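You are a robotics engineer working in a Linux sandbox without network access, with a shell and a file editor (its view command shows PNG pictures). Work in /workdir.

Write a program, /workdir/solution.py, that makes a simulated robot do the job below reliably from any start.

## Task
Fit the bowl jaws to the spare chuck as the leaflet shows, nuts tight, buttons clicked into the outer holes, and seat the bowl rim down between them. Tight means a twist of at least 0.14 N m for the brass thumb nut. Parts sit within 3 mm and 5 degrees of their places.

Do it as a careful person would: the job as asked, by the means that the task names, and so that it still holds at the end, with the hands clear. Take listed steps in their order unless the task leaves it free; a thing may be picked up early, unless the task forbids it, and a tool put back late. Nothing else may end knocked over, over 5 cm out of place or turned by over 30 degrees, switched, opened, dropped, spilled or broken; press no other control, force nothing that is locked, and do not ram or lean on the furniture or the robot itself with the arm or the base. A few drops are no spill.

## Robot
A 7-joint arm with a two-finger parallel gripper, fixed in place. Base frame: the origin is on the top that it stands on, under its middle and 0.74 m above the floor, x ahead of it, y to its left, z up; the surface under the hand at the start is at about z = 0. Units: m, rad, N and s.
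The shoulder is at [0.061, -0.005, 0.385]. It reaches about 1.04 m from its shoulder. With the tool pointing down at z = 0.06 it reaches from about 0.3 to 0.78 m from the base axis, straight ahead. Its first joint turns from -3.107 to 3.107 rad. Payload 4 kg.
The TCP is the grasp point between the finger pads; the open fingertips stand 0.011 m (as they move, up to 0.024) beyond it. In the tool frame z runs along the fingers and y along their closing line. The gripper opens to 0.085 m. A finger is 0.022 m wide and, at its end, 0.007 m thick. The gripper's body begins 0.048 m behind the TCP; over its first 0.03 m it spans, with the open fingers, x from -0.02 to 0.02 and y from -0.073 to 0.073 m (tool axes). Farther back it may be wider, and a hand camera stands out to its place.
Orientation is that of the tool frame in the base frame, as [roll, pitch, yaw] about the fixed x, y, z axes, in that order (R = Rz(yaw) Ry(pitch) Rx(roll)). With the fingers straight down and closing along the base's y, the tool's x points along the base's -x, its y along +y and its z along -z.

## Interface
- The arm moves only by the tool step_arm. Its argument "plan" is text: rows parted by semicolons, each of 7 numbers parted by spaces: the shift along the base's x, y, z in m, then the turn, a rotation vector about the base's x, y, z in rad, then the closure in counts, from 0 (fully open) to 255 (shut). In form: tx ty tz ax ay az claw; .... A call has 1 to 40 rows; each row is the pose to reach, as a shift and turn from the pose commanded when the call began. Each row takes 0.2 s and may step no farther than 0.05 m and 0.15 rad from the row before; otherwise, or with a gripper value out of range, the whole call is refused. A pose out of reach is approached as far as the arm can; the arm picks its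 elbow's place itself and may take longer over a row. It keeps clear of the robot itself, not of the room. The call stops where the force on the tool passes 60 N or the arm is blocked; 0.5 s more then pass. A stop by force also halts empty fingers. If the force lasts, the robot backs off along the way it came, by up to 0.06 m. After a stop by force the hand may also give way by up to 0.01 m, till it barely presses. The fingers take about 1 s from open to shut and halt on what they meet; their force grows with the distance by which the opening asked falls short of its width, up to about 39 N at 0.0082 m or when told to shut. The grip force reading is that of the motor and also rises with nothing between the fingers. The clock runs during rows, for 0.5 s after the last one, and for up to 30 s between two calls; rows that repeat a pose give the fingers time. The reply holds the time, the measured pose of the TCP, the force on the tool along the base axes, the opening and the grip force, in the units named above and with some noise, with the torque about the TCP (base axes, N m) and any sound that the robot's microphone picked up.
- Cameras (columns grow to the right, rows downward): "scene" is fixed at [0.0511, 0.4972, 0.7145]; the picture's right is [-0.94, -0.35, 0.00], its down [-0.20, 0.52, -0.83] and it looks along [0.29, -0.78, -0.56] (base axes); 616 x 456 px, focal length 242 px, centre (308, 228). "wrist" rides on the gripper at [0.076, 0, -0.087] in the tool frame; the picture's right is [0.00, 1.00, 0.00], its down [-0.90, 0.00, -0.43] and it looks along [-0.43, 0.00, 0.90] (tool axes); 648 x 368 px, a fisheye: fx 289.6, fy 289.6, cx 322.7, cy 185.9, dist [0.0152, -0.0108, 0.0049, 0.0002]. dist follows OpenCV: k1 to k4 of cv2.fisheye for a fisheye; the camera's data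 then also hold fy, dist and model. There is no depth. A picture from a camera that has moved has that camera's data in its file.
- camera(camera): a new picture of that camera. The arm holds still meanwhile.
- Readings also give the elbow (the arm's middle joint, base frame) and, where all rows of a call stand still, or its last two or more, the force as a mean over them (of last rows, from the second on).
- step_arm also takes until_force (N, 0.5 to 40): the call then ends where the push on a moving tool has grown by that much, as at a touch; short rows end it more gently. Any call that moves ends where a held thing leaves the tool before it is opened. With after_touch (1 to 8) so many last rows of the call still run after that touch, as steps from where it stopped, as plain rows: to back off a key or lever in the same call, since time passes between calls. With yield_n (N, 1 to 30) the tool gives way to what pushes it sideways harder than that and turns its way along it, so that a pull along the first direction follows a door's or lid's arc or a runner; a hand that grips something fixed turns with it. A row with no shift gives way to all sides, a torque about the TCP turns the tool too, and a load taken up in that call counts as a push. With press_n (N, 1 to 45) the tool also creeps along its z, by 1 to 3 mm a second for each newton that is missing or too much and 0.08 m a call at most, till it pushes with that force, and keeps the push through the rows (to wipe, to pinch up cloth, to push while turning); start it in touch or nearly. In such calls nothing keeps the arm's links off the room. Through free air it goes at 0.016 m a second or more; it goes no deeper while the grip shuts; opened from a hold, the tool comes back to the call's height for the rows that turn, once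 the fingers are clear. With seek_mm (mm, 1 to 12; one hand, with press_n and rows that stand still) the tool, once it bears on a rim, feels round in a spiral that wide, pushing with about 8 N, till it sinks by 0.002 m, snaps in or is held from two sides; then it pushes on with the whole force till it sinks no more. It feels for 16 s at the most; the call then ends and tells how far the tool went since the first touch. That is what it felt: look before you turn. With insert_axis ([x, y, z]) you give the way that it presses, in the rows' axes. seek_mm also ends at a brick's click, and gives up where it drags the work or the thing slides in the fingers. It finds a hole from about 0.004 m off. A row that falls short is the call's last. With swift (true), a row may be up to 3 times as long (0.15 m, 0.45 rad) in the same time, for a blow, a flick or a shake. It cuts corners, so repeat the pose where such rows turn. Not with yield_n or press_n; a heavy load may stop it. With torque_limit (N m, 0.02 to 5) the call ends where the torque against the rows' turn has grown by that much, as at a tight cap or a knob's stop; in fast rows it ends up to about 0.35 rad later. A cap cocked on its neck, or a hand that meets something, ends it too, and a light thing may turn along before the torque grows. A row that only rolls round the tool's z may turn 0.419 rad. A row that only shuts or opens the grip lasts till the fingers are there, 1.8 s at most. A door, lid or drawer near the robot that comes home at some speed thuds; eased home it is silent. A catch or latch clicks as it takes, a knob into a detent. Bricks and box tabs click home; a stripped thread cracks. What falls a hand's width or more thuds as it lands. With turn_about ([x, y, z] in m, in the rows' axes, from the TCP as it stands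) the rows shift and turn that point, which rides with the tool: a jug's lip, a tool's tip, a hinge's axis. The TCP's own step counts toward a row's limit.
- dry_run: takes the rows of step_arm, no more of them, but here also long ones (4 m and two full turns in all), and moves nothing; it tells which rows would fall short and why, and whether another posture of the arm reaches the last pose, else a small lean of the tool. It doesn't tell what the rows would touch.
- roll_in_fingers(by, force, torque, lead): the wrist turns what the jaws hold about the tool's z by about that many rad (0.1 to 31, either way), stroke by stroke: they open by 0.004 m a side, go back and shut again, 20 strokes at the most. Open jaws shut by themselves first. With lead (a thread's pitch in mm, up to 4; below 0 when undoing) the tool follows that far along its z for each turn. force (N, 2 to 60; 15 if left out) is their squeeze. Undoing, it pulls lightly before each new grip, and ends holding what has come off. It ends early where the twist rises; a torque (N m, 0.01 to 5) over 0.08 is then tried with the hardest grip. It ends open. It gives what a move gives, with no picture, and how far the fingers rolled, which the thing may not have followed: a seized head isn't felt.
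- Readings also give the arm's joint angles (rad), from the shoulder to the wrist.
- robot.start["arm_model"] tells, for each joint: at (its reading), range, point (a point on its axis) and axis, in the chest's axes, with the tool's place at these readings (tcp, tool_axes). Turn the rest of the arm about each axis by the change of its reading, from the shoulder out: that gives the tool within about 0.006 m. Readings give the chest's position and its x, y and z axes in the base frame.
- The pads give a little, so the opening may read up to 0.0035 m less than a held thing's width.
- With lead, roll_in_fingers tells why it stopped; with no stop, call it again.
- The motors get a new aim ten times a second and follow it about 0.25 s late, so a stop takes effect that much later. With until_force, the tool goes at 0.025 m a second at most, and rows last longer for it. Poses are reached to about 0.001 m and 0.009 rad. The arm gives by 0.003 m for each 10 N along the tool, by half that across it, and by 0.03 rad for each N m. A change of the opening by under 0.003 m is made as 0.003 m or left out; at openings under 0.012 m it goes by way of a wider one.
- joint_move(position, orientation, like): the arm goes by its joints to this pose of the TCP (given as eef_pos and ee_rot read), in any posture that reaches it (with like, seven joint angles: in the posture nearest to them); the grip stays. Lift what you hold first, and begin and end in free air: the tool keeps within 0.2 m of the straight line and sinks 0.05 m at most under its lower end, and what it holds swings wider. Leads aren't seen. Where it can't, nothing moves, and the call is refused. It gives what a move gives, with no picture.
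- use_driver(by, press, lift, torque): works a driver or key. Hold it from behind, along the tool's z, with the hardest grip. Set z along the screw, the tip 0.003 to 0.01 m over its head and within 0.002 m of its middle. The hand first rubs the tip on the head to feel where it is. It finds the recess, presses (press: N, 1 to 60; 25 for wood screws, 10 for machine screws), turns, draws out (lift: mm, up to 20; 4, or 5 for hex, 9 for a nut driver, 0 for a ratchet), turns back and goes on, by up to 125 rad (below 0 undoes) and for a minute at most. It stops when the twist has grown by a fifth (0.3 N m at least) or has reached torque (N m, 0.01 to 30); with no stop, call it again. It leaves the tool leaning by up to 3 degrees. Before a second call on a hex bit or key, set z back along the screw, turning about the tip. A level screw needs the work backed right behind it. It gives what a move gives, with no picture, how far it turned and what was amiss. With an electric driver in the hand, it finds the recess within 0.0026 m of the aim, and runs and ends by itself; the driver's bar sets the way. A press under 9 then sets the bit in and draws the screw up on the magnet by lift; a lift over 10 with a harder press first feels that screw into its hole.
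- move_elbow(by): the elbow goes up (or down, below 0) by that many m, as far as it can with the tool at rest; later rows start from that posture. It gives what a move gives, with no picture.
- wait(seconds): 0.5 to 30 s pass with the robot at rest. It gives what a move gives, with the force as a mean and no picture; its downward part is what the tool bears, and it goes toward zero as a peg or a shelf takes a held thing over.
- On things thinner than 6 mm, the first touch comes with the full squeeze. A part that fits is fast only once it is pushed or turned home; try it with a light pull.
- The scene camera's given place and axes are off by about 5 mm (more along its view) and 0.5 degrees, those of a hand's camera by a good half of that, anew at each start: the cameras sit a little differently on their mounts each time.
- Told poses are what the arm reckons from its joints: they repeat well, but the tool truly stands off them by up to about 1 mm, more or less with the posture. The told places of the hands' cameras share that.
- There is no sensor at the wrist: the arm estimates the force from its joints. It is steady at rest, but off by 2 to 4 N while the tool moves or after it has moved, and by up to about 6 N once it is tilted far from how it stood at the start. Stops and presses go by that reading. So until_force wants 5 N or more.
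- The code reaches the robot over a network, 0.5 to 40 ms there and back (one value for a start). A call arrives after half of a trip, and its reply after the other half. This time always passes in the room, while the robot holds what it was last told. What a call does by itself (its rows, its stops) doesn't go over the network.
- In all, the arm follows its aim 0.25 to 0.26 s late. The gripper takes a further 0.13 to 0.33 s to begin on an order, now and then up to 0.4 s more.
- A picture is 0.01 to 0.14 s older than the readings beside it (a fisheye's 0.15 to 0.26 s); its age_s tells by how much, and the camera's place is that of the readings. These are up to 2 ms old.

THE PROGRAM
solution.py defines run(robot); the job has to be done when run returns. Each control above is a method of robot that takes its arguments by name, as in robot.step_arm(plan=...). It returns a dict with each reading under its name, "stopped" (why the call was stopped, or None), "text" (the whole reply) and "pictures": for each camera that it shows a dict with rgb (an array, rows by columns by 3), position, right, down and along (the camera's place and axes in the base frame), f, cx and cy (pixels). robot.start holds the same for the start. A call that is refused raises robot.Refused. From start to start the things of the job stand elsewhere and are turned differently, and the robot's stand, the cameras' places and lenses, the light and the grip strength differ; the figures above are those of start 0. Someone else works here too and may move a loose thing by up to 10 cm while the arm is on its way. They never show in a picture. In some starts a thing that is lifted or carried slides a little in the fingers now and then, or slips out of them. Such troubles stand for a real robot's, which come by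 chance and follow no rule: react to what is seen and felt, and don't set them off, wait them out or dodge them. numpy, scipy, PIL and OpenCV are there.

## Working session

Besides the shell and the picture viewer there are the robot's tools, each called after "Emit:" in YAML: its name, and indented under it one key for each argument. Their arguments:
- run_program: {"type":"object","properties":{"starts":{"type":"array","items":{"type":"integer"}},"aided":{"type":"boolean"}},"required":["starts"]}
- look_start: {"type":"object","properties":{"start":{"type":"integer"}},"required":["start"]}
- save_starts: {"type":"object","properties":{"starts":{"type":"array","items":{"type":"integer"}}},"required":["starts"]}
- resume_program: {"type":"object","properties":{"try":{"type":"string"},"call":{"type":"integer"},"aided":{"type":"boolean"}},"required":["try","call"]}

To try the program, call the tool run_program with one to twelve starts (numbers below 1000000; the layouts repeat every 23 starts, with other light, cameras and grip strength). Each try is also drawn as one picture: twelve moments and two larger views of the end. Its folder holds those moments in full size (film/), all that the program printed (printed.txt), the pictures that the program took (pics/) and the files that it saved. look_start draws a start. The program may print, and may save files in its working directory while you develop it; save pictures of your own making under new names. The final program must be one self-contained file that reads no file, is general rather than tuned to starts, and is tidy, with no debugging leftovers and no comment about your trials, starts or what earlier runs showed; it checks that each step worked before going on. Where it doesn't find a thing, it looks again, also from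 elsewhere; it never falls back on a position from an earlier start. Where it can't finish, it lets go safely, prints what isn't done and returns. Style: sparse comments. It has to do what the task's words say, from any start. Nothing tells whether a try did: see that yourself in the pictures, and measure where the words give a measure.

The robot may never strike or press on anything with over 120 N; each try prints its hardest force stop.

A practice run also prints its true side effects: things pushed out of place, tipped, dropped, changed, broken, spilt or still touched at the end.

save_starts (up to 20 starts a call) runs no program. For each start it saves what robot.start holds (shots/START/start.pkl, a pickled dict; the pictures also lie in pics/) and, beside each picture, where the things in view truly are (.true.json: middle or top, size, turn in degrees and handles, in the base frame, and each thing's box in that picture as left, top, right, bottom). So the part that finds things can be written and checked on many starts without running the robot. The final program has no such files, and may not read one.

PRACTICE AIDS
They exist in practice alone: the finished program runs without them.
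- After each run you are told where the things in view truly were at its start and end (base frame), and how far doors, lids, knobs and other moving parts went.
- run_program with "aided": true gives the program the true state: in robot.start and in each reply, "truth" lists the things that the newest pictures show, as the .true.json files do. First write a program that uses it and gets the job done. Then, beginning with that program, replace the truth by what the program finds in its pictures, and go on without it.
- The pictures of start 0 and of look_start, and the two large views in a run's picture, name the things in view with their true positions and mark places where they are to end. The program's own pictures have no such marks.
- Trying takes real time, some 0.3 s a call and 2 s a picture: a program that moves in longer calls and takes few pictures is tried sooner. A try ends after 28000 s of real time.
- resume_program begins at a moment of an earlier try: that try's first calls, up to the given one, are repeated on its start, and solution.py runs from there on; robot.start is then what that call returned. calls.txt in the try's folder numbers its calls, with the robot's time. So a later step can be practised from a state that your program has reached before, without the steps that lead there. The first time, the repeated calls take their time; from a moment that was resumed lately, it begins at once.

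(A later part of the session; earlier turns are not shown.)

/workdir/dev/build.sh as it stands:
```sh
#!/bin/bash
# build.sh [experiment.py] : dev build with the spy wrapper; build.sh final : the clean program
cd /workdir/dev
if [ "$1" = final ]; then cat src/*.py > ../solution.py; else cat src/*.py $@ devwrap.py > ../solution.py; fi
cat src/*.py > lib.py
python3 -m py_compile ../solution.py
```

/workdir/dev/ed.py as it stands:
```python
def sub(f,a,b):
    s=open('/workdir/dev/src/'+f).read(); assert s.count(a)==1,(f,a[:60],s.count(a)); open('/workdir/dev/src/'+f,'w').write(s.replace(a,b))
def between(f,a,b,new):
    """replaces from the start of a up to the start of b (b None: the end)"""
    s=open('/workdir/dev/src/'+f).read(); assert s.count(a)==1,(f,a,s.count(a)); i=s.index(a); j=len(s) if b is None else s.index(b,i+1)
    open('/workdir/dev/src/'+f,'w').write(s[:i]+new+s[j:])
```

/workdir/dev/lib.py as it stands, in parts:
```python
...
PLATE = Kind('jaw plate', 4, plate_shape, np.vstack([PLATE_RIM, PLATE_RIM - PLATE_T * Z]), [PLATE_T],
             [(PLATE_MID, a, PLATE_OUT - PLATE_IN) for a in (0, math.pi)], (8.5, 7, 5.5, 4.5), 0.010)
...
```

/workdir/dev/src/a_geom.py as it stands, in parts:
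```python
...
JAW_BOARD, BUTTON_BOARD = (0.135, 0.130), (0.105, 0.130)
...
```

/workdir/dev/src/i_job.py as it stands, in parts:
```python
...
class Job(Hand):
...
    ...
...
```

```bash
                return stops
            best = max(best, (least, stops), key=lambda option: option[0])
        return best[1] if best[0] > 0.002 else None
E
cat > src/h_hand.py <<'E'


class Hand:
    """Moves about the room, looks, and picks parts up and puts them down."""

    def __init__(self, robot):
        self.arm = Arm(robot)
        self.room = Room(self.arm.kin)
        self.planner = Planner(self.arm, self.room)
        self.kind = self.grip = self.held = None
        self.last_seen = None
        self.tried = []

    def spheres(self):
        hand = hand_points(round(self.arm.gap, 3))
        if self.held is None:
            return hand
        return np.vstack([hand, np.c_[self.held(self.kind.hull), np.zeros(len(self.kind.hull))]])

    def check(self):
        """Raises a setback if the last move lost the part or was stopped."""
        self.check_grip()
        if self.arm.stopped:
            raise Setback('a move was stopped (%s)' % self.arm.stopped)

    def check_grip(self):
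        if self.held is None:
            return
        self.last_seen = (self.arm.pose @ self.held)(self.kind.middle)
        if 'left the tool' in (self.arm.stopped or '') or self.arm.gap < 0.7 * self.grip.width:
            self.held = None
            raise Setback('the %s slipped out of the fingers' % self.kind.name)

    def follow(self, goal):
        stops = self.planner.route(goal, self.spheres())
        for stop in stops or ():
            if not self.arm.swing(stop):
                return False
            self.check()
        return stops is not None

    def travel(self, goal):
        if not self.follow(goal) and not (self.follow(self.planner.waypoint(goal)) and self.follow(goal)):
            raise Setback('there is no clear way')

    def move(self, goal, step=0.01, exact=False):
        self.arm.move(goal, step=step, rest=2)
        self.check()
        if exact:
            self.arm.settle(goal)
            self.check()

    def rise(self, d, step=0.01):
        self.move(self.planner.spanned(self.arm.aim.shifted(d)), step)

    def touch(self, d, step, force=6):
        """Moves till something is felt, and tells whether it was."""
        free = self.arm.shift(d, step=step, until_force=force, rest=0)
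        self.check_grip()
        return not free

    def look(self):
        self.arm.pause()
        self.check_grip()
        return self.arm.look()

    def view_of(self, point, distance):
        """A view of a point from about this far, or None."""
        for farther in (0, 0.04, 0.09):
            pose = self.planner.vantage(point, distance + farther)
            if pose:
                self.travel(pose)
                return self.look()
        return None

    def scan(self, view, centre, half, kinds=KINDS):
        """Notes the parts that a view shows near a place."""
        if self.room.leaflet:
            view.blank(self.room.leaflet(SHEET))
        found = []
        for kind in kinds:
            parts = find_parts(view, self.room, kind, centre, half)
            self.room.update(view, kind, parts)
            found += [part for part in parts if part in self.room.loose]
        return found

    def search(self, kinds, centre):
        """Looks at a place and then round it till no part of these kinds is missing. Tells whether none is."""
        self.arm.grip(FULL_GAP)
        out = self.arm.kin.azimuth(centre)
        spots = [(centre, 0.3)] + [(centre + 0.14 * toward(out + a * DEG), 0.24) for a in (0, 90, 270, 180)]
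        for spot, distance in spots:
            view = self.view_of(at_height(spot, BOARD_Z), distance)
            if view:
                self.scan(view, spot, distance * 0.8, kinds)
            note('search', [len(self.room.parts(k)) for k in kinds])
            if not any(self.room.missing(kind) for kind in kinds):
                return True
        return False

    def locate(self, part, grip):
        """Looks at a part from two places close by, and gives it anew."""
        views, kind = [], part.kind.upright
        for height in (0.075, 0.03):
            if grip and grip.square:
                pose = self.planner.spanned((part.pose @ grip.tool).shifted(height * way_out(part)))
                self.move(pose, step=0.015) if views else self.travel(pose)
                view = self.look()
            else:
                view = self.view_of(part.middle, 0.14 + height * 1.2)
            found = self.scan(view, part.middle, 0.13) if view else []
            near = [p for p in found if p.kind.upright is kind and apart(p.middle, part.middle) < 0.015]
            if not near:
                self.room.drop(part)
                self.last_seen = part.middle
                raise Setback('a %s is not where it was' % kind.name)
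            views.append(view)
            part = near[0]
        better = part
        if kind is not PLATE:
            better, fit = identify(views, self.room, kind, part.centre)
            note('located', kind.name, kind.lies.index(better.kind), fit.match, (better.middle - part.middle) * 1000, better.middle)
        elif part.pose.tilt > 0:
            better = Part(kind, Fit(views, kind.shape, part.pose, FREE, (3, 2, 1.5, 1.5)).pose)
            note('located', kind.name, better.middle, better.pose.tilt / DEG, heading(better.pose.R[:, 0]) / DEG)
        self.room.drop(part)
        self.room.loose.append(better)
        return better

    def choose(self, kind):
        """The loose part to take next and a likely grip: any on the chuck first, those that gave trouble last."""
        options = []
        for part in self.room.parts(kind):
            cost, grip = self.planner.grip(part, -3 * MM)
            cost = min(cost, 8) - 10 * (apart(part.middle, self.room.chuck.p) < 0.1)
            options.append((cost + 3 * sum(apart(p, part.middle) < 0.01 for p in self.tried), (part, grip)))
        return cheapest(options)

    def pick(self, kind):
        """Takes up a part. A plate that lies out of the fingers' reach is pushed round instead."""
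        part, grip = self.choose(kind)
        self.tried.append(part.middle)
        self.arm.grip(max(grip.opening, 0.055) if grip else FULL_GAP)
        part = self.locate(part, grip)
        grip = self.planner.grip(part, like=self.arm.pose)[1]
        if grip is None and kind is PLATE:
            return self.nudge(part)
        if grip is None:
            raise Setback('no grip on a %s is clear' % kind.name)
        note('grip', grip.width, math.acos(-grip.tool.R[2, 2]) / DEG * np.sign(grip.tool.R[2, 0]), grip.cost, grip.useful)
        pose, way = part.pose @ grip.tool, way_out(part)
        if norm(turn_of(pose.R @ self.arm.pose.R.T)) > 0.3 or not grip.square:
            self.arm.grip(grip.opening)
            self.travel(pose.shifted(0.035 * way))
        self.arm.grip(grip.opening)
        self.move(pose.shifted(0.022 * way), exact=True)
        if self.touch(-0.022 * way, 0.004, 8) and norm(self.arm.pose.p - pose.p) > 2 * MM:
            raise Setback('the fingers met something beside a %s' % kind.name)
        self.arm.settle(pose)
        held = self.arm.pose.inv() @ part.pose
        self.arm.grip(0)
        self.room.drop(part)
        self.last_seen = part.middle
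        if abs(self.arm.gap - grip.width) > 0.004:
            raise Setback('the fingers did not take the %s' % kind.name)
        self.kind, self.grip, self.held = part.kind, grip, held
        if kind is not PLATE and grip.square:
            self.held.p[1] = 0
        self.rise(0.012 * way, 0.004)
        self.rise(0.025 * Z)

    def nudge(self, plate):
        push = self.planner.push(plate)
        if push is None:
            raise Setback('a jaw plate can be neither gripped nor pushed')
        (start, stroke), way = push, way_out(plate)
        note('nudge', stroke * 1000, start.R[:, 2])
        self.arm.grip(0)
        self.travel(start.shifted(0.035 * way))
        if not self.touch(-0.035 * way, 0.004, 8):
            self.touch(stroke, 0.004, 15)
            self.arm.shift(-4 * MM * unit(stroke), step=0.004)
        self.rise(0.035 * way)
        self.room.drop(plate)
        self.last_seen = plate.middle

    def feel(self, view):
        """Measures how the part sits in the fingers, where it may have slid."""
        kind, pose, axes = self.kind, view.tool @ self.held, view.tool.R
        loose = [0.008, 0.004, 0.008, 0.1, 0.15, 0.1] if kind is PLATE else [0, 0.001, 0.004, 0, 0, 0]
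        fit = Fit([view], kind.shape, pose, loose, (6, 4, 2.5, 1.5, 1.5) if kind is PLATE else (1.5, 1.5), axes)
        for slide in (0, 4, -4, 8, -8):
            other = Fit([view], kind.shape, pose.shifted(slide * MM * axes[:, 2]), loose, axes=axes)
            if other.match > fit.match + 0.15 and other.count > 0.7 * fit.count:
                fit = other
        seen = view.tool.inv() @ fit.pose
        note('feel %.2f %d' % (fit.match, fit.count), (seen(kind.middle) - self.held(kind.middle)) * 1000, turn_of(seen.R @ self.held.R.T) / DEG, self.arm.gap)
        if fit.match < 0.35:
            raise Setback('the %s does not sit square in the fingers' % kind.name)
        if kind is PLATE or abs(seen.p[2] - self.held.p[2]) > 1.2 * MM:
            self.held = seen

    def release(self, lift=0.03):
        self.held = None
        self.arm.grip(self.grip.opening)
        self.rise(lift * Z, 0.008)

    def park(self):
        """Puts the held part down on a free place."""
        parking = self.planner.parking(self.grip, self.held)
        if parking is None:
            raise Setback('there is no free place for the %s' % self.kind.name)
        part, pose = parking
        note('park', part.middle, pose.R[:, 2])
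        self.travel(pose.shifted(0.035 * Z))
        self.move(pose.shifted(0.014 * Z), exact=True)
        self.touch(-0.02 * Z, 0.002, 5)
        note('parked', (self.arm.pose.p - pose.p) * 1000, self.arm.force)
        self.room.loose.append(part)
        self.last_seen = None
        self.release()

    def let_go(self):
        """Lowers whatever is in the fingers till it rests, and leaves it."""
        arm = self.arm
        if arm.claw == 255 and arm.gap > 0.004:
            arm.shift(-arm.aim.p[2] * Z, step=0.004, until_force=6, rest=0)
        self.held = None
        arm.grip(max(arm.gap + 0.01, 0.03) if arm.claw == 255 else arm.gap)
        arm.move(self.planner.spanned(arm.aim.shifted(0.04 * Z)), step=0.01)
E
rm src/h_job.py; cat > src/i_job.py <<'E'


class Job(Hand):
    def find_work(self):
        """Finds the chuck, trues the camera on it, and maps the bench."""
        arm, room, planner = self.arm, self.room, self.planner
        chuck = find_chuck(self.look())
        self.move(planner.spanned(Pose(at_height(arm.aim.p, 0.35), arm.aim.R)), step=0.03)
        ahead = arm.kin.azimuth(arm.pose.p)
        for side, lean in ((1.6, 0), (0, 0), (-1.6, 0), (0, 0.45), (1.6, 0.45), (-1.6, 0.45)):
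            if chuck is None:
                self.travel(planner.spanned(Pose(arm.aim.p, hand_axes(ahead + side, lean))))
                chuck = find_chuck(self.look())
        if chuck is None:
            raise Setback('the chuck is not to be seen')
        ahead, views = arm.kin.azimuth(chuck.p), []
        for side, lean, height, back, aside in CALIBRATION_VIEWS:
            place = at_height(chuck.p, height) + yawed(ahead + side) @ [-back, aside, 0]
            self.travel(planner.spanned(Pose(place, hand_axes(ahead + side, lean))))
            views.append(self.look())
            if len(views) < 3:
                chuck = find_chuck(views[-1]) or chuck
        fit = Fit(views[1:], chuck_shape, chuck, [0.01, 0.01, 0, 0, 0, 0.1], (10, 8, 6, 4, 2.5, 1.5, 1.5),
                  mount=arm.mount)
        note('cal', fit.match, fit.pose.p)
        if fit.match < 0.7:
            raise Setback('the chuck is not seen clearly')
        arm.mount, room.chuck = fit.mount, fit.pose
        views[0].eye = views[0].tool @ arm.mount
        self.find_boards(views)
        return True

    def find_boards(self, views):
        room = self.room
        patches = wooden_patches(views, room.chuck.p, 0.38, BUTTON_BOARD, 3)
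        if not patches:
            raise Setback('the boards are not to be seen')
        leaflet = find_leaflet(views, room.chuck, heading(patches[0].p - room.chuck.p))
        room.leaflet = leaflet.pose if leaflet and leaflet.holds(0.35, 60) else None
        room.rebuild()
        for patch in patches:
            view = self.view_of(patch.p, 0.36) if len(room.boards) < 2 else None
            board = view and fit_board([view], patch.p, room.chuck)
            if board:
                room.boards.setdefault(*board)
                room.rebuild()
                self.scan(view, patch.p, 0.25)
        if len(room.boards) < 2:
            raise Setback('a board is not to be seen')
        board = room.boards[JAW_BOARD]
        if room.missing(PLATE) or room.missing(NUT):
            self.search((PLATE, NUT), board.p)
        front = np.sign(sum(board.inv()(nut.middle)[1] for nut in room.parts(NUT)))
        room.pegs = [board([x, 0.1 * front, BOARD_Z]) for x in (-0.09, -0.03, 0.03, 0.09)]
        room.rebuild()
        note('found', [len(room.parts(k)) for k in KINDS], room.leaflet is not None)

    def assembly_shape(self, eye):
        """The edges of the chuck and of the plates on it, in the chuck's frame."""
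        plates = [self.room.chuck.inv() @ part.pose for part in self.room.parts(PLATE, True)]
        bare = [k for k in range(4) if all(abs(wrap(heading(p.R[:, 0]) - k * math.pi / 2)) > 0.5 for p in plates)]
        return np.vstack([placed(deck_shape, p, eye) for p in plates] + ([chuck_shape(eye, bare)] if bare else []))

    def sight(self, view, *others):
        """Corrects the chuck's place, and that of all on it, by a view from close by. Gives the correction."""
        room = self.room
        view = copy.copy(view)
        view.clear = view.clear.copy()
        if self.held is not None:
            view.blank((view.tool @ self.held)(self.kind.hull))
        for part in room.fitted + list(others):
            if part.kind is not PLATE:
                view.blank(part.pose(part.kind.hull[part.kind.hull[:, 2] > -part.kind.height - MM]))
        fit = Fit([view], self.assembly_shape, room.chuck, [0.002, 0.002, 0, 0, 0, 0], (4, 2.5, 1.5, 1.5))
        note('sight %.2f %d' % (fit.match, fit.count), (fit.pose.p - room.chuck.p)[:2] * 1000)
        if not fit.holds(0.5, 40):
            return Pose((0, 0, 0))
        change = fit.pose @ room.chuck.inv()
        room.chuck, room.fitted = fit.pose, [Part(part.kind, change @ part.pose) for part in room.fitted]
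        room.rebuild()
        return change

    def offer(self, seat, hover):
        """Brings the held part exactly over a seat, and gives the seat as it is then seen."""
        self.travel((seat @ self.held.inv()).shifted((hover + 0.022) * Z))
        for _ in range(4):
            view = self.look()
            self.feel(view)
            seat = self.sight(view) @ seat
            goal = (seat @ self.held.inv()).shifted(hover * Z)
            note('offer', (goal.p - view.tool.p) * 1000)
            self.move(goal, exact=True)
            if norm(goal.p - view.tool.p) < 1.5 * MM:
                break
        return seat

    def above(self, seat):
        """How far the held part stands above its seat."""
        return ((self.arm.pose @ self.held)(self.kind.middle) - seat(self.kind.middle))[2]

    def lower(self, seat, within, step):
        """Lowers the held part onto its seat; where it stands higher than it should, feels round for the hole."""
        arm = self.arm
        self.touch(-(self.above(seat) + 0.002) * Z, step)
        note('lower', self.above(seat) * 1000, arm.force)
        before = arm.pose
        if self.above(seat) > within:
            arm.send([arm.aim] * 3, press_n=9, seek_mm=3, insert_axis=[0, 0, -1])
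            self.check_grip()
            note('seek', self.above(seat) * 1000, (arm.pose.p - before.p) * 1000, turn_of(arm.pose.R @ before.R.T) / DEG)
        astray = apart(arm.pose.p, before.p) > 3.5 * MM or norm(turn_of(arm.pose.R @ before.R.T)) > 2 * DEG
        if astray or self.above(seat) > within:
            raise Setback('the %s does not go onto its seat' % self.kind.name)

    def inspect(self, kind, seat):
        """Looks at a round part in its seat. Gives the seat, and the part's height over it and its tilt."""
        foot = kind.height * Z
        shape = functools.partial(placed, kind.shape, Pose(foot))
        side, tilt = {NUT: (0.0001, 0), BUTTON: (0.0001, 0.1), BOWL: (0.002, 0.03)}[kind]
        for distance in (None, 0.18, 0.24):
            view = self.view_of(seat.p, distance + kind.radius) if distance else self.look()
            if view is None:
                continue
            seat = self.sight(view, Part(kind, seat)) @ seat
            fits = [Fit([view], shape, Pose(seat.p - foot + h * Z), [side, side, 0.004, tilt, tilt, 0])
                    for h in (0, 0.003, 0.006)]
            fit = max(fits, key=lambda f: f.match)
            note('inspect', kind.name, '%.2f %d' % (fit.match, fit.count), (fit.pose(foot) - seat.p) * 1000, fit.pose.tilt / DEG)
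            if fit.holds(0.4, 40):
                return seat, fit.pose(foot)[2] - seat.p[2], fit.pose.tilt
        raise Setback('the %s is not on its seat' % kind.name)

    def fit_plate(self, seat):
        seat = self.offer(seat, 0.027)
        self.lower(seat, 2 * MM, 0.002)
        self.release()
        view = self.look()
        seat = self.sight(view) @ seat
        flat, free = (Fit([view], plate_shape, seat, loose) for loose in (LEVEL, FREE))
        note('confirm %.2f %.2f %d' % (flat.match, free.match, flat.count), (flat.pose(PLATE_MID) - seat(PLATE_MID)) * 1000, free.pose.tilt / DEG)
        if flat.match < max(0.45, free.match - 0.15) or norm(flat.pose(PLATE_MID) - seat(PLATE_MID)) > 2.5 * MM:
            self.room.loose.append(Part(PLATE, free.pose))
            raise Setback('a jaw plate is not flat on its slide')
        return Fit([view], deck_shape, seat, [0.0006, 0.0006, 0, 0, 0, 0.02], (2, 1.5)).pose

    def fit_nut(self, seat):
        arm, tight = self.arm, False
        seat = self.offer(seat, 0.017)
        self.lower(seat, 8.5 * MM, 0.0012)
        self.release(0.02)
        upright = hand_axes(arm.kin.azimuth(seat.p))
        for _ in range(8):
            self.travel(Pose(seat.p + (tip_length(2 * NUT_R) + 0.017) * Z, upright))
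            seat, height, _ = self.inspect(NUT, seat)
            if height > 9.5 * MM:
                raise Setback('a thumb nut is not on its stud')
            if tight and height < 1.5 * MM:
                return seat
            place = Pose(seat.p + (tip_length(2 * NUT_R) - 0.008) * Z, upright)
            if apart(arm.pose.p, place.p) > 3 * MM:
                self.travel(place.shifted(0.025 * Z))
            self.move(place, step=0.005, exact=True)
            tight = arm.screw(31, 0.17)
            note('roll', tight, arm.reply.get('fingers rolled'))
            if tight:
                self.move(Pose(place.p, arm.pose.R), exact=True)
                arm.screw(2, 0.3)
                note('roll', 'twist' in (arm.stopped or ''), arm.reply.get('fingers rolled'))
            self.rise(0.025 * Z, 0.008)
        raise Failed('a thumb nut does not come tight')

    def press(self, rest, force, floor):
        """Pushes straight down till a click, a force or a height, and eases off. Tells whether it clicked."""
        arm, since_click = self.arm, 0
        for _ in range(40):
            load = arm.force - rest
            since_click += since_click > 0 or 'snap' in arm.text
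            if since_click > 2 or load[2] > force or arm.pose.p[2] < floor:
                break
            arm.shift(0.15 * MM * load * [1, 1, 0] - 1.5 * MM * Z, rest=2)
            self.check_grip()
        note('pushed', (arm.pose.p[2] - floor) * 1000, since_click, load)
        arm.move(Pose(arm.pose.p, arm.aim.R), step=0.004)
        return since_click > 0

    def fit_button(self, seat):
        arm = self.arm
        seat = self.offer(seat, 0.014)
        rest, R = arm.force, hand_axes(heading(arm.pose.R[:, 0]))
        self.lower(seat, 8.6 * MM, 0.001)
        clicked = self.press(rest, 30, arm.pose.p[2] - self.above(seat) - 2.5 * MM)
        self.release(0.02)
        for attempt in range(4):
            seat, height, tilt = self.inspect(BUTTON, seat)
            if (clicked or attempt > 0) and height < 1.5 * MM and tilt < (2.5 + attempt) * DEG:
                return seat
            over = Pose(seat.p + tip_length(0) * Z, R)
            self.travel(over.shifted((height + 0.01) * Z))
            arm.grip(0)
            self.move(over.shifted((height + 0.004) * Z), exact=True)
            rest = arm.force
            self.touch(-0.008 * Z, 0.001)
            clicked |= self.press(rest, 25 if clicked else 50, over.p[2] - 3 * MM)
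            self.move(over.shifted(0.012 * Z), step=0.005)
            arm.grip(0.03)
        raise Setback('a button does not go home')

    def fit_bowl(self, seat):
        seat = self.offer(seat, 0.024)
        self.lower(seat, 2.5 * MM, 0.0015)
        self.release(0.05)
        seat, height, tilt = self.inspect(BOWL, seat)
        if height > 3 * MM or tilt > 3 * DEG:
            raise Setback('the bowl is not seated')
        return seat

    def account(self, kind, home):
        """Looks for the parts of a kind that have gone astray."""
        room, places = self.room, []
        if self.last_seen is not None:
            places.append(self.last_seen)
        if not room.parts(kind):
            places += [room.boards[home].p, room.chuck.p]
        for place in places:
            if room.missing(kind):
                self.search([kind], place)
        self.last_seen = None
        if not room.parts(kind):
            raise Setback('a %s is not to be found' % kind.name)

    def advance(self, kind, home, fit):
        """Brings one part of a kind nearer to its seat, and tells whether it is now fitted."""
        if self.held is None:
            self.account(kind, home)
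            self.pick(kind)
            self.offers = 0
        if self.held is None:
            return False
        self.offers += 1
        seat = self.grip.square and self.offers < 3 and self.planner.seating(kind, self.grip, self.held)
        if seat:
            pose = fit(seat)
            self.room.fitted.append(Part(kind, pose))
            self.tried.clear()
        elif self.offers < 5:
            self.park()
        else:
            self.let_go()
        return bool(seat)

    def persist(self, tries, step, *arguments):
        """Repeats a step till it tells that it is done, and gets clear after each setback."""
        trouble = 'a part could not be brought to its seat'
        for _ in range(tries):
            try:
                if step(*arguments):
                    return
            except Setback as why:
                trouble = str(why)
                print('Trying again: %s.' % trouble)
                self.arm.pause()
                if self.held is None:
                    self.let_go()
                else:
                    self.arm.move(self.planner.spanned(self.arm.aim.shifted(0.03 * Z)), step=0.005)
        raise Failed(trouble)

    def do(self):
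        self.persist(3, self.find_work)
        for kind, home, fit in ((PLATE, JAW_BOARD, self.fit_plate), (NUT, JAW_BOARD, self.fit_nut),
                                (BUTTON, BUTTON_BOARD, self.fit_button), (BOWL, BUTTON_BOARD, self.fit_bowl)):
            for _ in range(kind.count):
                self.persist(16, self.advance, kind, home, fit)

    def withdraw(self):
        """Leaves the hand empty and clear of the work."""
        if self.held is not None:
            with contextlib.suppress(Setback):
                self.park()
        self.let_go()
        self.arm.move(self.planner.raised(self.arm.aim, 0.28))


def run(robot):
    job = Job(robot)
    try:
        job.do()
        print('The jaws are fitted and the bowl is seated.')
    except (Failed, robot.Refused) as why:
        left = [(kind.count - len(job.room.parts(kind, True)), kind.name) for kind in KINDS]
        print('Stopped: %s. Not fitted: %s.' % (why, ', '.join('%d x %s' % item for item in left if item[0])))
    job.withdraw()
E
python3 - <<'E'
from ed import *
sub('a_geom.py',"import copy\n","import contextlib\nimport copy\n")
sub('i_job.py',"class Job(Hand):\n",'''# Heading, lean, height, and offsets back and aside of the views by which the camera is trued.
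CALIBRATION_VIEWS = ((0, 0.3, 0.34, 0.03, 0), (0, 0, 0.22, 0.03, 0), (-1.8, 0, 0.155, 0.04, 0),
                     (-0.7, 0, 0.15, 0.03, 0.06), (0.7, 0, 0.15, 0.04, -0.06), (1.8, 0, 0.155, 0.03, 0))


class Job(Hand):
    """The steps of the leaflet."""

    offers = 0

''')
between('b_arm.py','    def swing(','    def grip(','''    def swing(self, goal, q=None, halvings=2):
        """A move by the joints, which also sets the elbow upright. Tells whether the robot took it."""
        q = self.kin.posture(goal) if q is None else q
        rpy = Rotation.from_matrix(goal.R).as_euler('xyz')
        try:
            self.read(self.robot.joint_move(position=goal.p.tolist(), orientation=rpy.tolist(), like=q.tolist()), goal)
            return True
        except self.robot.Refused:
            half = (self.q + q) / 2
            if not halvings or not self.swing(self.kin.forward(half)[0], half, halvings - 1):
                return False
            return bool(self.stopped) or self.swing(goal, q, halvings - 1)

''')
between('b_arm.py','    def roll(','    def pause(','''    def screw(self, by, torque):
        """Screws down what is between the fingers, which end open. Tells whether the torque was reached."""
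        self.read(self.robot.roll_in_fingers(by=by, lead=1.0, torque=torque))
        self.claw = round(255 * (1 - self.gap / FULL_GAP))
        return 'twist' in (self.stopped or '')

''')
sub('f_room.py',"    def note(self, view, kind, found):","    def update(self, view, kind, found):")
sub('f_room.py',"    def levels(self, kind):\n        return (BOARD_Z, 0.0) if kind is PLATE or len(self.parts(PLATE, True)) < 4 else (DECK_Z, BOARD_Z, 0.0)\n",
'''    def missing(self, kind):
        return len(self.parts(kind) + self.parts(kind, True)) < kind.count

    def drop(self, part):
        self.loose = [other for other in self.loose if other is not part]
''')
sub('e_find.py',"room.levels(kind)","(DECK_Z, BOARD_Z, 0.0)")
sub('e_find.py',"0.05 * (lie is not kind","0.03 * (lie is not kind")
s=open('devwrap.py').read()
s=s.replace("loose=[(p.kind.name, P(p.pose)) for p in r.loose]","loose=[(_name(p.kind), P(p.pose)) for p in r.loose]").replace("kind=j.kind and j.kind.name","kind=j.kind and _name(j.kind)")
s=s.replace("def _world():","def _name(k):\n    return k.name + \"'\" * k.upright.lies.index(k)\n\n\ndef _world():")
open('devwrap.py','w').write(s)
s=open('tools.py').read()
s=s.replace("K={k.name:k for k in L.KINDS}","K={k.name+\"'\"*i:l for k in L.KINDS for i,l in enumerate(k.lies)}").replace("None if w['grip'] is None else L.GRIPS[j.kind][w['grip']]","None if w['grip'] is None else L.GRIPS[j.kind][min(w['grip'],len(L.GRIPS[j.kind])-1)]")
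open('tools.py','w').write(s)
E
./build.sh; cat > s5.py <<'E'
from s3 import *
import time
print({k.name+str(k.upright.lies.index(k)):len(v) for k,v in GRIPS.items()})
for s in STARTS:
    j=world(s); j.room.loose=[Part(PLATE,Pose(p,R)) for p,R,t in D[s]]
    for part in j.room.loose:
        c,g=j.planner.grip(part)
        if g and g.square: continue
        t0=time.time()
        if g:
            j.room.loose,keep=[],j.room.loose
            pk=j.planner.parking(g,g.tool.inv()); j.room.loose=keep
            print(s%23,'lean %.0f'%(math.acos(-g.tool.R[2,2])/DEG),'park',pk and pk[0].middle,'%.1fs'%(time.time()-t0)); continue
        pu=j.planner.push(part); az=j.arm.kin.azimuth(part.middle)
        print(s%23,'push',pu and (part.pose.inv()(pu[0]([0,0,.024])).round(3),(pu[1]@yawed(az)*1000).round(0),(pu[0].R[:,2]@yawed(az)).round(2)),'skew %.0f'%(wrap(az-heading(part.pose.R[:,0]),math.pi)/DEG),'%.1fs'%(time.time()-t0))
E
time python3 s5.py
```

```text
{'jaw plate0': 160, 'thumb nut0': 1176, 'thumb nut1': 188, 'thumb nut2': 1344, 'button0': 816, 'button1': 188, 'button2': 1344, 'bowl0': 816}
0 push (array([-0.049,  0.034,  0.002]), array([ 4., 38.,  2.]), array([ 0.23,  0.25, -0.94])) skew -44 0.8s
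5 push (array([-0.053,  0.066,  0.002]), array([-20., -32.,  -4.]), array([-0.23, -0.45, -0.87])) skew 72 0.7s
9 push (array([0.047, 0.034, 0.003]), array([ -1., -38.,  -2.]), array([ 0.37, -0.33, -0.87])) skew 49 0.4s
12 lean 35 park [ 0.5859 -0.2481  0.028 ] 0.2s
13 lean 35 park [0.396  0.0097 0.028 ] 0.2s
15 push (array([-0.058,  0.042,  0.003]), array([ -8., -35., -11.]), array([ 0.38, -0.32, -0.87])) skew -38 0.6s
17 push (array([-0.055,  0.043,  0.004]), array([  9., -34., -15.]), array([ 0.41, -0.28, -0.87])) skew -68 0.4s
19 lean 25 park [ 0.5784 -0.1636  0.028 ] 0.2s
20 push (array([0.053, 0.065, 0.002]), array([ 20., -30., -12.]), array([ 0.42, -0.28, -0.87])) skew -70 0.5s
22 push (array([-0.061,  0.043,  0.004]), array([-14., -24.,  -9.]), array([ 0.38, -0.33, -0.87])) skew -21 0.6s
real	0m6.855s
user	0m6.817s
sys	0m0.078s
```

```bash
cd /workdir/dev; python3 - <<'E'
from ed import *
sub('i_job.py',"            self.tried.clear()\n","            self.tried, self.last_seen = [], None\n")
E
cat > ex12.py <<'E'


def _do(self):
    self.persist(3, self.find_work)
    for _ in range(4):
        self.persist(16, self.advance, PLATE, JAW_BOARD, self.fit_plate)


Job.do = _do
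E
./build.sh ex12.py
```

```text
(no output)
```

Emit:
run_program:
  starts: [69,74,78,84,86,89,91,82]
  aided: true

```text
start 69: the program ran to its end; ended at 337 s after 188 calls; force stops 0; side effects: none; picture: runs/024_start69/film.png
truly, at the start (base frame, m): spare chuck middle [0.5, -0.064, 0.051], turned 139.0 degrees; jaw plate middle [0.751, -0.285, 0.023], turned 135.0 degrees; jaw plate middle [0.623, -0.167, 0.023], turned 126.0 degrees; jaw plate middle [0.725, -0.415, 0.021], turned 12.0 degrees; jaw plate middle [0.584, -0.26, 0.023], turned 135.0 degrees; turned bowl middle [0.285, 0.042, 0.046], turned 131.0 degrees; brass thumb nut middle [0.824, -0.244, 0.025], turned 135.0 degrees; rubber button middle [0.455, 0.091, 0.022], turned 131.0 degrees; rubber button middle [0.422, 0.129, 0.022], turned 131.0 degrees; brass thumb nut middle [0.781, -0.218, 0.025], turned -97.0 degrees; rubber button middle [0.389, 0.166, 0.022], turned 131.0 degrees; rubber button middle [0.357, 0.204, 0.022], turned 131.0 degrees; brass thumb nut middle [0.739, -0.159, 0.025], turned 135.0 degrees; rubber button middle [0.417, 0.058, 0.022], turned 131.0 degrees; rubber button middle [0.385, 0.096, 0.022], turned 131.0 degrees; brass thumb nut middle [0.696, -0.117, 0.025], turned 135.0 degrees
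truly, at the end (base frame, m): spare chuck middle [0.5, -0.064, 0.051], turned 139.0 degrees; jaw plate middle [0.464, -0.033, 0.085], turned 49.0 degrees; jaw plate middle [0.536, -0.094, 0.085], turned -131.0 degrees; jaw plate middle [0.531, -0.028, 0.085], turned -40.0 degrees; jaw plate middle [0.469, -0.1, 0.085], turned 139.0 degrees; turned bowl middle [0.285, 0.042, 0.046], turned 131.0 degrees; brass thumb nut middle [0.824, -0.244, 0.025], turned 135.0 degrees; rubber button middle [0.455, 0.091, 0.022], turned 131.0 degrees; rubber button middle [0.422, 0.129, 0.022], turned 131.0 degrees; brass thumb nut middle [0.781, -0.218, 0.025], turned -97.0 degrees; rubber button middle [0.389, 0.166, 0.022], turned 131.0 degrees; rubber button middle [0.357, 0.204, 0.022], turned 131.0 degrees; brass thumb nut middle [0.739, -0.159, 0.025], turned 135.0 degrees; rubber button middle [0.417, 0.058, 0.022], turned 131.0 degrees; rubber button middle [0.385, 0.096, 0.022], turned 131.0 degrees; brass thumb nut middle [0.696, -0.117, 0.025], turned 135.0 degrees
[185] The jaws are fitted and the bowl is seated.

start 74: the program ran to its end; ended at 554 s after 358 calls; force stops 0; side effects: none; picture: runs/024_start74/film.png
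truly, at the start (base frame, m): spare chuck middle [0.501, 0.074, 0.051], turned -123.0 degrees; jaw plate middle [0.23, -0.233, 0.02], turned -140.0 degrees; jaw plate middle [0.409, -0.112, 0.023], turned -160.0 degrees; jaw plate middle [0.18, -0.08, 0.02], turned -104.0 degrees; jaw plate middle [0.376, -0.026, 0.023], turned -145.0 degrees; turned bowl middle [0.628, 0.278, 0.046], turned 37.0 degrees; brass thumb nut middle [0.316, -0.286, 0.025], turned -105.0 degrees; rubber button middle [0.663, 0.105, 0.022], turned 37.0 degrees; brass thumb nut middle [0.372, -0.229, 0.025], turned 38.0 degrees; rubber button middle [0.743, 0.164, 0.022], turned 37.0 degrees; rubber button middle [0.783, 0.194, 0.022], turned 37.0 degrees; brass thumb nut middle [0.42, -0.192, 0.025], turned 38.0 degrees; rubber button middle [0.633, 0.145, 0.022], turned 37.0 degrees; rubber button middle [0.673, 0.175, 0.022], turned 37.0 degrees; brass thumb nut middle [0.467, -0.155, 0.025], turned 38.0 degrees; rubber button middle [0.713, 0.204, 0.022], turned 37.0 degrees
truly, at the end (base frame, m): spare chuck middle [0.501, 0.074, 0.051], turned -123.0 degrees; jaw plate middle [0.461, 0.099, 0.085], turned 57.0 degrees; jaw plate middle [0.54, 0.048, 0.085], turned -123.0 degrees; jaw plate middle [0.126, -0.102, 0.015], turned -98.0 degrees; jaw plate middle [0.475, 0.034, 0.085], turned 147.0 degrees; turned bowl middle [0.628, 0.278, 0.046], turned 37.0 degrees; brass thumb nut middle [0.316, -0.286, 0.025], turned -105.0 degrees; rubber button middle [0.703, 0.134, 0.022], turned 37.0 degrees; brass thumb nut middle [0.372, -0.229, 0.025], turned 38.0 degrees; rubber button middle [0.743, 0.164, 0.022], turned 37.0 degrees; rubber button middle [0.783, 0.194, 0.022],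 turned 37.0 degrees; brass thumb nut middle [0.42, -0.192, 0.025], turned 38.0 degrees; rubber button middle [0.633, 0.145, 0.022], turned 37.0 degrees; rubber button middle [0.673, 0.175, 0.022], turned 37.0 degrees; brass thumb nut middle [0.467, -0.155, 0.025], turned 38.0 degrees; rubber button middle [0.713, 0.204, 0.022], turned 37.0 degrees
[96] Trying again: the jaw plate slipped out of the fingers.
[170] Trying again: a jaw plate is not where it was.
[184] Trying again: a jaw plate is not where it was.
[198] Trying again: a jaw plate is not where it was.
[212] Trying again: a jaw plate is not where it was.
[226] Trying again: a jaw plate is not where it was.
[240] Trying again: a jaw plate is not where it was.
[254] Trying again: a jaw plate is not where it was.
[268] Trying again: a jaw plate is not where it was.
[282] Trying again: a jaw plate is not where it was.
[296] Trying again: a jaw plate is not where it was.
[310] Trying again: a jaw plate is not where it was.
[324] Trying again: a jaw plate is not where it was.
[338] Trying again: a jaw plate is not where it was.
[352] Trying again: a jaw plate is not where it was.
[355] Stopped: a jaw plate is not where it was. Not fitted: 1 x jaw plate, 4 x thumb nut, 8 x button, 1 x bowl.

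start 78: the program ran to its end; ended at 330 s after 184 calls; force stops 0; side effects: none; picture: runs/024_start78/film.png
truly, at the start (base frame, m): spare chuck middle [0.562, -0.095, 0.051], turned 149.0 degrees; jaw plate middle [0.784, -0.322, 0.023], turned 136.0 degrees; jaw plate middle [0.686, -0.228, 0.023], turned 136.0 degrees; jaw plate middle [0.755, -0.461, 0.02], turned 98.0 degrees; jaw plate middle [0.617, -0.3, 0.023], turned 136.0 degrees; turned bowl middle [0.347, 0.01, 0.046], turned 140.0 degrees; brass thumb nut middle [0.84, -0.283, 0.025], turned -146.0 degrees; rubber button middle [0.507, 0.085, 0.022], turned 140.0 degrees; rubber button middle [0.468, 0.117, 0.022], turned 140.0 degrees; brass thumb nut middle [0.813, -0.237, 0.025], turned 136.0 degrees; rubber button middle [0.43, 0.149, 0.022], turned 140.0 degrees; rubber button middle [0.391, 0.181, 0.022], turned 140.0 degrees; brass thumb nut middle [0.769, -0.196, 0.025], turned 136.0 degrees; rubber button middle [0.475, 0.047, 0.022], turned 140.0 degrees; rubber button middle [0.436, 0.079, 0.022], turned 140.0 degrees; brass thumb nut middle [0.726, -0.154, 0.025], turned 136.0 degrees
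truly, at the end (base frame, m): spare chuck middle [0.562, -0.095, 0.051], turned 149.0 degrees; jaw plate middle [0.521, -0.071, 0.085], turned 59.0 degrees; jaw plate middle [0.603, -0.12, 0.085], turned -121.0 degrees; jaw plate middle [0.587, -0.054, 0.085], turned -31.0 degrees; jaw plate middle [0.537, -0.136, 0.085], turned 149.0 degrees; turned bowl middle [0.347, 0.01, 0.046], turned 140.0 degrees; brass thumb nut middle [0.84, -0.283, 0.025], turned -146.0 degrees; rubber button middle [0.507, 0.085, 0.022], turned 140.0 degrees; rubber button middle [0.468, 0.117, 0.022], turned 140.0 degrees; brass thumb nut middle [0.813, -0.237, 0.025], turned 136.0 degrees; rubber button middle [0.43, 0.149, 0.022], turned 140.0 degrees; rubber button middle [0.391, 0.181, 0.022], turned 140.0 degrees; brass thumb nut middle [0.769, -0.196, 0.025], turned 136.0 degrees; rubber button middle [0.475, 0.047, 0.022], turned 140.0 degrees; rubber button middle [0.436, 0.079, 0.022], turned 140.0 degrees; brass thumb nut middle [0.726, -0.154, 0.025], turned 136.0 degrees
[181] The jaws are fitted and the bowl is seated.

start 84: the program ran to its end; ended at 404 s after 228 calls; force stops 0; side effects: none; picture: runs/024_start84/film.png
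truly, at the start (base frame, m): spare chuck middle [0.515, -0.098, 0.051], turned 132.0 degrees; jaw plate middle [0.751, -0.285, 0.023], turned 135.0 degrees; jaw plate middle [0.655, -0.189, 0.023], turned 135.0 degrees; jaw plate middle [0.699, -0.445, 0.02], turned -177.0 degrees; jaw plate middle [0.584, -0.26, 0.023], turned 135.0 degrees; turned bowl middle [0.283, 0.049, 0.046], turned 131.0 degrees; brass thumb nut middle [0.81, -0.234, 0.025], turned -2.0 degrees; rubber button middle [0.453, 0.098, 0.022], turned 131.0 degrees; rubber button middle [0.42, 0.135, 0.022], turned 131.0 degrees; brass thumb nut middle [0.781, -0.202, 0.025], turned 135.0 degrees; rubber button middle [0.387, 0.173, 0.022], turned 131.0 degrees; rubber button middle [0.354, 0.211, 0.022], turned 131.0 degrees; brass thumb nut middle [0.759, -0.163, 0.025], turned 76.0 degrees; rubber button middle [0.415, 0.065, 0.022], turned 131.0 degrees; rubber button middle [0.382, 0.102, 0.022], turned 131.0 degrees; brass thumb nut middle [0.696, -0.117, 0.025], turned 135.0 degrees
truly, at the end (base frame, m): spare chuck middle [0.515, -0.098, 0.051], turned 132.0 degrees; jaw plate middle [0.484, -0.062, 0.085], turned 41.0 degrees; jaw plate middle [0.546, -0.133, 0.085], turned -138.0 degrees; jaw plate middle [0.55, -0.066, 0.085], turned -48.0 degrees; jaw plate middle [0.48, -0.13, 0.085], turned 132.0 degrees; turned bowl middle [0.283, 0.049, 0.046], turned 131.0 degrees; brass thumb nut middle [0.81, -0.233, 0.025], turned -2.0 degrees; rubber button middle [0.453, 0.098, 0.022], turned 131.0 degrees; rubber button middle [0.42, 0.135, 0.022], turned 131.0 degrees; brass thumb nut middle [0.781, -0.201, 0.025], turned 135.0 degrees; rubber button middle [0.387, 0.173, 0.022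], turned 131.0 degrees; rubber button middle [0.354, 0.211, 0.022], turned 131.0 degrees; brass thumb nut middle [0.759, -0.163, 0.025], turned 76.0 degrees; rubber button middle [0.415, 0.065, 0.022], turned 131.0 degrees; rubber button middle [0.382, 0.102, 0.022], turned 131.0 degrees; brass thumb nut middle [0.696, -0.117, 0.025], turned 135.0 degrees
[225] The jaws are fitted and the bowl is seated.

start 86: the program ran to its end; ended at 400 s after 222 calls; force stops 0; side effects: none; picture: runs/024_start86/film.png
truly, at the start (base frame, m): spare chuck middle [0.544, -0.037, 0.051], turned 138.0 degrees; jaw plate middle [0.781, -0.348, 0.022], turned -138.0 degrees; jaw plate middle [0.66, -0.178, 0.023], turned 134.0 degrees; jaw plate middle [0.637, -0.385, 0.018], turned -7.0 degrees; jaw plate middle [0.588, -0.248, 0.023], turned 134.0 degrees; turned bowl middle [0.29, 0.058, 0.046], turned 132.0 degrees; brass thumb nut middle [0.805, -0.232, 0.025], turned -101.0 degrees; rubber button middle [0.459, 0.109, 0.022], turned 132.0 degrees; rubber button middle [0.425, 0.146, 0.022], turned 132.0 degrees; brass thumb nut middle [0.786, -0.193, 0.025], turned 134.0 degrees; rubber button middle [0.392, 0.183, 0.022], turned 132.0 degrees; rubber button middle [0.359, 0.22, 0.022], turned 132.0 degrees; brass thumb nut middle [0.745, -0.149, 0.025], turned 134.0 degrees; rubber button middle [0.422, 0.075, 0.022], turned 132.0 degrees; rubber button middle [0.388, 0.113, 0.022], turned 132.0 degrees; brass thumb nut middle [0.703, -0.106, 0.025], turned 134.0 degrees
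truly, at the end (base frame, m): spare chuck middle [0.544, -0.037, 0.051], turned 138.0 degrees; jaw plate middle [0.51, -0.006, 0.085], turned 48.0 degrees; jaw plate middle [0.58, -0.069, 0.085], turned -132.0 degrees; jaw plate middle [0.576, -0.003, 0.085], turned -41.0 degrees; jaw plate middle [0.513, -0.072, 0.085], turned 138.0 degrees; turned bowl middle [0.29, 0.058, 0.046], turned 132.0 degrees; brass thumb nut middle [0.804, -0.232, 0.025], turned -101.0 degrees; rubber button middle [0.425, 0.146, 0.022], turned 132.0 degrees; brass thumb nut middle [0.786, -0.193, 0.025], turned 134.0 degrees; rubber button middle [0.392, 0.183, 0.022], turned 132.0 degrees; rubber button middle [0.359, 0.22, 0.022], turned 132.0 degrees; brass thumb nut middle [0.744, -0.149, 0.025], turned 134.0 degrees; rubber button middle [0.422, 0.075, 0.022], turned 132.0 degrees; rubber button middle [0.388, 0.113, 0.022], turned 132.0 degrees; brass thumb nut middle [0.703, -0.106, 0.025], turned 134.0 degrees; rubber button middle [0.355, 0.15, 0.022], turned 132.0 degrees
[219] The jaws are fitted and the bowl is seated.

start 89: the program ran to its end; ended at 401 s after 225 calls; force stops 0; side effects: none; picture: runs/024_start89/film.png
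truly, at the start (base frame, m): spare chuck middle [0.507, -0.071, 0.051], turned 154.0 degrees; jaw plate middle [0.797, -0.364, 0.016], turned 44.0 degrees; jaw plate middle [0.643, -0.172, 0.023], turned -58.0 degrees; jaw plate middle [0.633, -0.459, 0.016], turned -144.0 degrees; jaw plate middle [0.573, -0.262, 0.023], turned 131.0 degrees; turned bowl middle [0.265, 0.018, 0.046], turned 135.0 degrees; brass thumb nut middle [0.813, -0.262, 0.025], turned 131.0 degrees; rubber button middle [0.431, 0.078, 0.022], turned 135.0 degrees; rubber button middle [0.396, 0.113, 0.022], turned 135.0 degrees; brass thumb nut middle [0.774, -0.217, 0.025], turned 131.0 degrees; rubber button middle [0.361, 0.148, 0.022], turned 135.0 degrees; rubber button middle [0.325, 0.184, 0.022], turned 135.0 degrees; brass thumb nut middle [0.734, -0.172, 0.025], turned 131.0 degrees; rubber button middle [0.396, 0.042, 0.022], turned 135.0 degrees; rubber button middle [0.361, 0.078, 0.022], turned 135.0 degrees; brass thumb nut middle [0.701, -0.139, 0.025], turned -22.0 degrees
truly, at the end (base frame, m): spare chuck middle [0.507, -0.071, 0.051], turned 154.0 degrees; jaw plate middle [0.528, -0.029, 0.085], turned -26.0 degrees; jaw plate middle [0.465, -0.051, 0.085], turned 64.0 degrees; jaw plate middle [0.486, -0.114, 0.085], turned 154.0 degrees; jaw plate middle [0.55, -0.092, 0.085], turned -116.0 degrees; turned bowl middle [0.265, 0.018, 0.046], turned 135.0 degrees; brass thumb nut middle [0.813, -0.262, 0.025], turned 131.0 degrees; rubber button middle [0.431, 0.078, 0.022], turned 135.0 degrees; rubber button middle [0.396, 0.113, 0.022], turned 135.0 degrees; brass thumb nut middle [0.774, -0.217, 0.025], turned 131.0 degrees; rubber button middle [0.361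, 0.148, 0.022], turned 135.0 degrees; rubber button middle [0.325, 0.184, 0.022], turned 135.0 degrees; brass thumb nut middle [0.734, -0.172, 0.025], turned 131.0 degrees; rubber button middle [0.396, 0.042, 0.022], turned 135.0 degrees; rubber button middle [0.361, 0.078, 0.022], turned 135.0 degrees; brass thumb nut middle [0.701, -0.138, 0.025], turned -22.0 degrees
[222] The jaws are fitted and the bowl is seated.

start 91: the program ran to its end; ended at 321 s after 185 calls; force stops 0; side effects: none; picture: runs/024_start91/film.png
truly, at the start (base frame, m): spare chuck middle [0.518, -0.06, 0.051], turned 144.0 degrees; jaw plate middle [0.764, -0.332, 0.023], turned 126.0 degrees; jaw plate middle [0.659, -0.177, 0.023], turned 136.0 degrees; jaw plate middle [0.701, -0.429, 0.021], turned 167.0 degrees; jaw plate middle [0.589, -0.248, 0.023], turned 136.0 degrees; turned bowl middle [0.301, 0.053, 0.046], turned 135.0 degrees; brass thumb nut middle [0.828, -0.23, 0.025], turned 136.0 degrees; rubber button middle [0.467, 0.113, 0.022], turned 135.0 degrees; rubber button middle [0.431, 0.148, 0.022], turned 135.0 degrees; brass thumb nut middle [0.76, -0.187, 0.025], turned 27.0 degrees; rubber button middle [0.396, 0.184, 0.022], turned 135.0 degrees; rubber button middle [0.361, 0.219, 0.022], turned 135.0 degrees; rubber button middle [0.431, 0.078, 0.022], turned 135.0 degrees; rubber button middle [0.396, 0.113, 0.022], turned 135.0 degrees; rubber button middle [0.361, 0.148, 0.022], turned 135.0 degrees; rubber button middle [0.325, 0.184, 0.022], turned 135.0 degrees
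truly, at the end (base frame, m): spare chuck middle [0.518, -0.06, 0.051], turned 144.0 degrees; jaw plate middle [0.48, -0.032, 0.085], turned 54.0 degrees; jaw plate middle [0.557, -0.088, 0.085], turned -126.0 degrees; jaw plate middle [0.547, -0.021, 0.085], turned -36.0 degrees; jaw plate middle [0.491, -0.099, 0.085], turned 144.0 degrees; turned bowl middle [0.301, 0.053, 0.046], turned 135.0 degrees; brass thumb nut middle [0.828, -0.23, 0.025], turned 136.0 degrees; rubber button middle [0.467, 0.113, 0.022], turned 135.0 degrees; rubber button middle [0.431, 0.148, 0.022], turned 135.0 degrees; brass thumb nut middle [0.76, -0.187, 0.025], turned 27.0 degrees; rubber button middle [0.396, 0.184, 0.022], turned 135.0 degrees; rubber button middle [0.361, 0.219, 0.022], turned 135.0 degrees; brass thumb nut middle [0.742, -0.146, 0.025], turned 136.0 degrees; rubber button middle [0.431, 0.078, 0.022], turned 135.0 degrees; rubber button middle [0.396, 0.113, 0.022], turned 135.0 degrees; brass thumb nut middle [0.699, -0.104, 0.025], turned 136.0 degrees
[182] The jaws are fitted and the bowl is seated.

start 82: the program ran to its end; ended at 297 s after 164 calls; force stops 0; side effects: none; picture: runs/024_start82/film.png
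truly, at the start (base frame, m): spare chuck middle [0.531, -0.125, 0.051], turned -117.0 degrees; jaw plate middle [0.751, -0.356, 0.023], turned 135.0 degrees; jaw plate middle [0.655, -0.26, 0.023], turned 135.0 degrees; jaw plate middle [0.702, -0.477, 0.023], turned -160.0 degrees; jaw plate middle [0.584, -0.331, 0.023], turned 135.0 degrees; turned bowl middle [0.302, -0.033, 0.046], turned 141.0 degrees; brass thumb nut middle [0.824, -0.315, 0.025], turned 135.0 degrees; rubber button middle [0.461, 0.045, 0.022], turned 141.0 degrees; rubber button middle [0.422, 0.076, 0.022], turned 141.0 degrees; brass thumb nut middle [0.781, -0.272, 0.025], turned 135.0 degrees; rubber button middle [0.383, 0.107, 0.022], turned 141.0 degrees; rubber button middle [0.344, 0.139, 0.022], turned 141.0 degrees; brass thumb nut middle [0.739, -0.23, 0.025], turned 135.0 degrees; rubber button middle [0.43, 0.006, 0.022], turned 141.0 degrees; rubber button middle [0.391, 0.037, 0.022], turned 141.0 degrees; brass thumb nut middle [0.721, -0.192, 0.025], turned -3.0 degrees
truly, at the end (base frame, m): spare chuck middle [0.531, -0.125, 0.051], turned -117.0 degrees; jaw plate middle [0.489, -0.104, 0.085], turned 63.0 degrees; jaw plate middle [0.573, -0.147, 0.085], turned -117.0 degrees; jaw plate middle [0.553, -0.083, 0.085], turned -28.0 degrees; jaw plate middle [0.509, -0.167, 0.085], turned 152.0 degrees; turned bowl middle [0.302, -0.033, 0.046], turned 141.0 degrees; brass thumb nut middle [0.824, -0.315, 0.025], turned 135.0 degrees; rubber button middle [0.461, 0.045, 0.022], turned 141.0 degrees; rubber button middle [0.422, 0.076, 0.022], turned 141.0 degrees; brass thumb nut middle [0.781, -0.272, 0.025], turned 135.0 degrees; rubber button middle [0.383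, 0.107, 0.022], turned 141.0 degrees; rubber button middle [0.344, 0.139, 0.022], turned 141.0 degrees; brass thumb nut middle [0.739, -0.23, 0.025], turned 135.0 degrees; rubber button middle [0.43, 0.006, 0.022], turned 141.0 degrees; rubber button middle [0.391, 0.037, 0.022], turned 141.0 degrees; brass thumb nut middle [0.721, -0.192, 0.025], turned -3.0 degrees
[161] The jaws are fitted and the bowl is seated.
```

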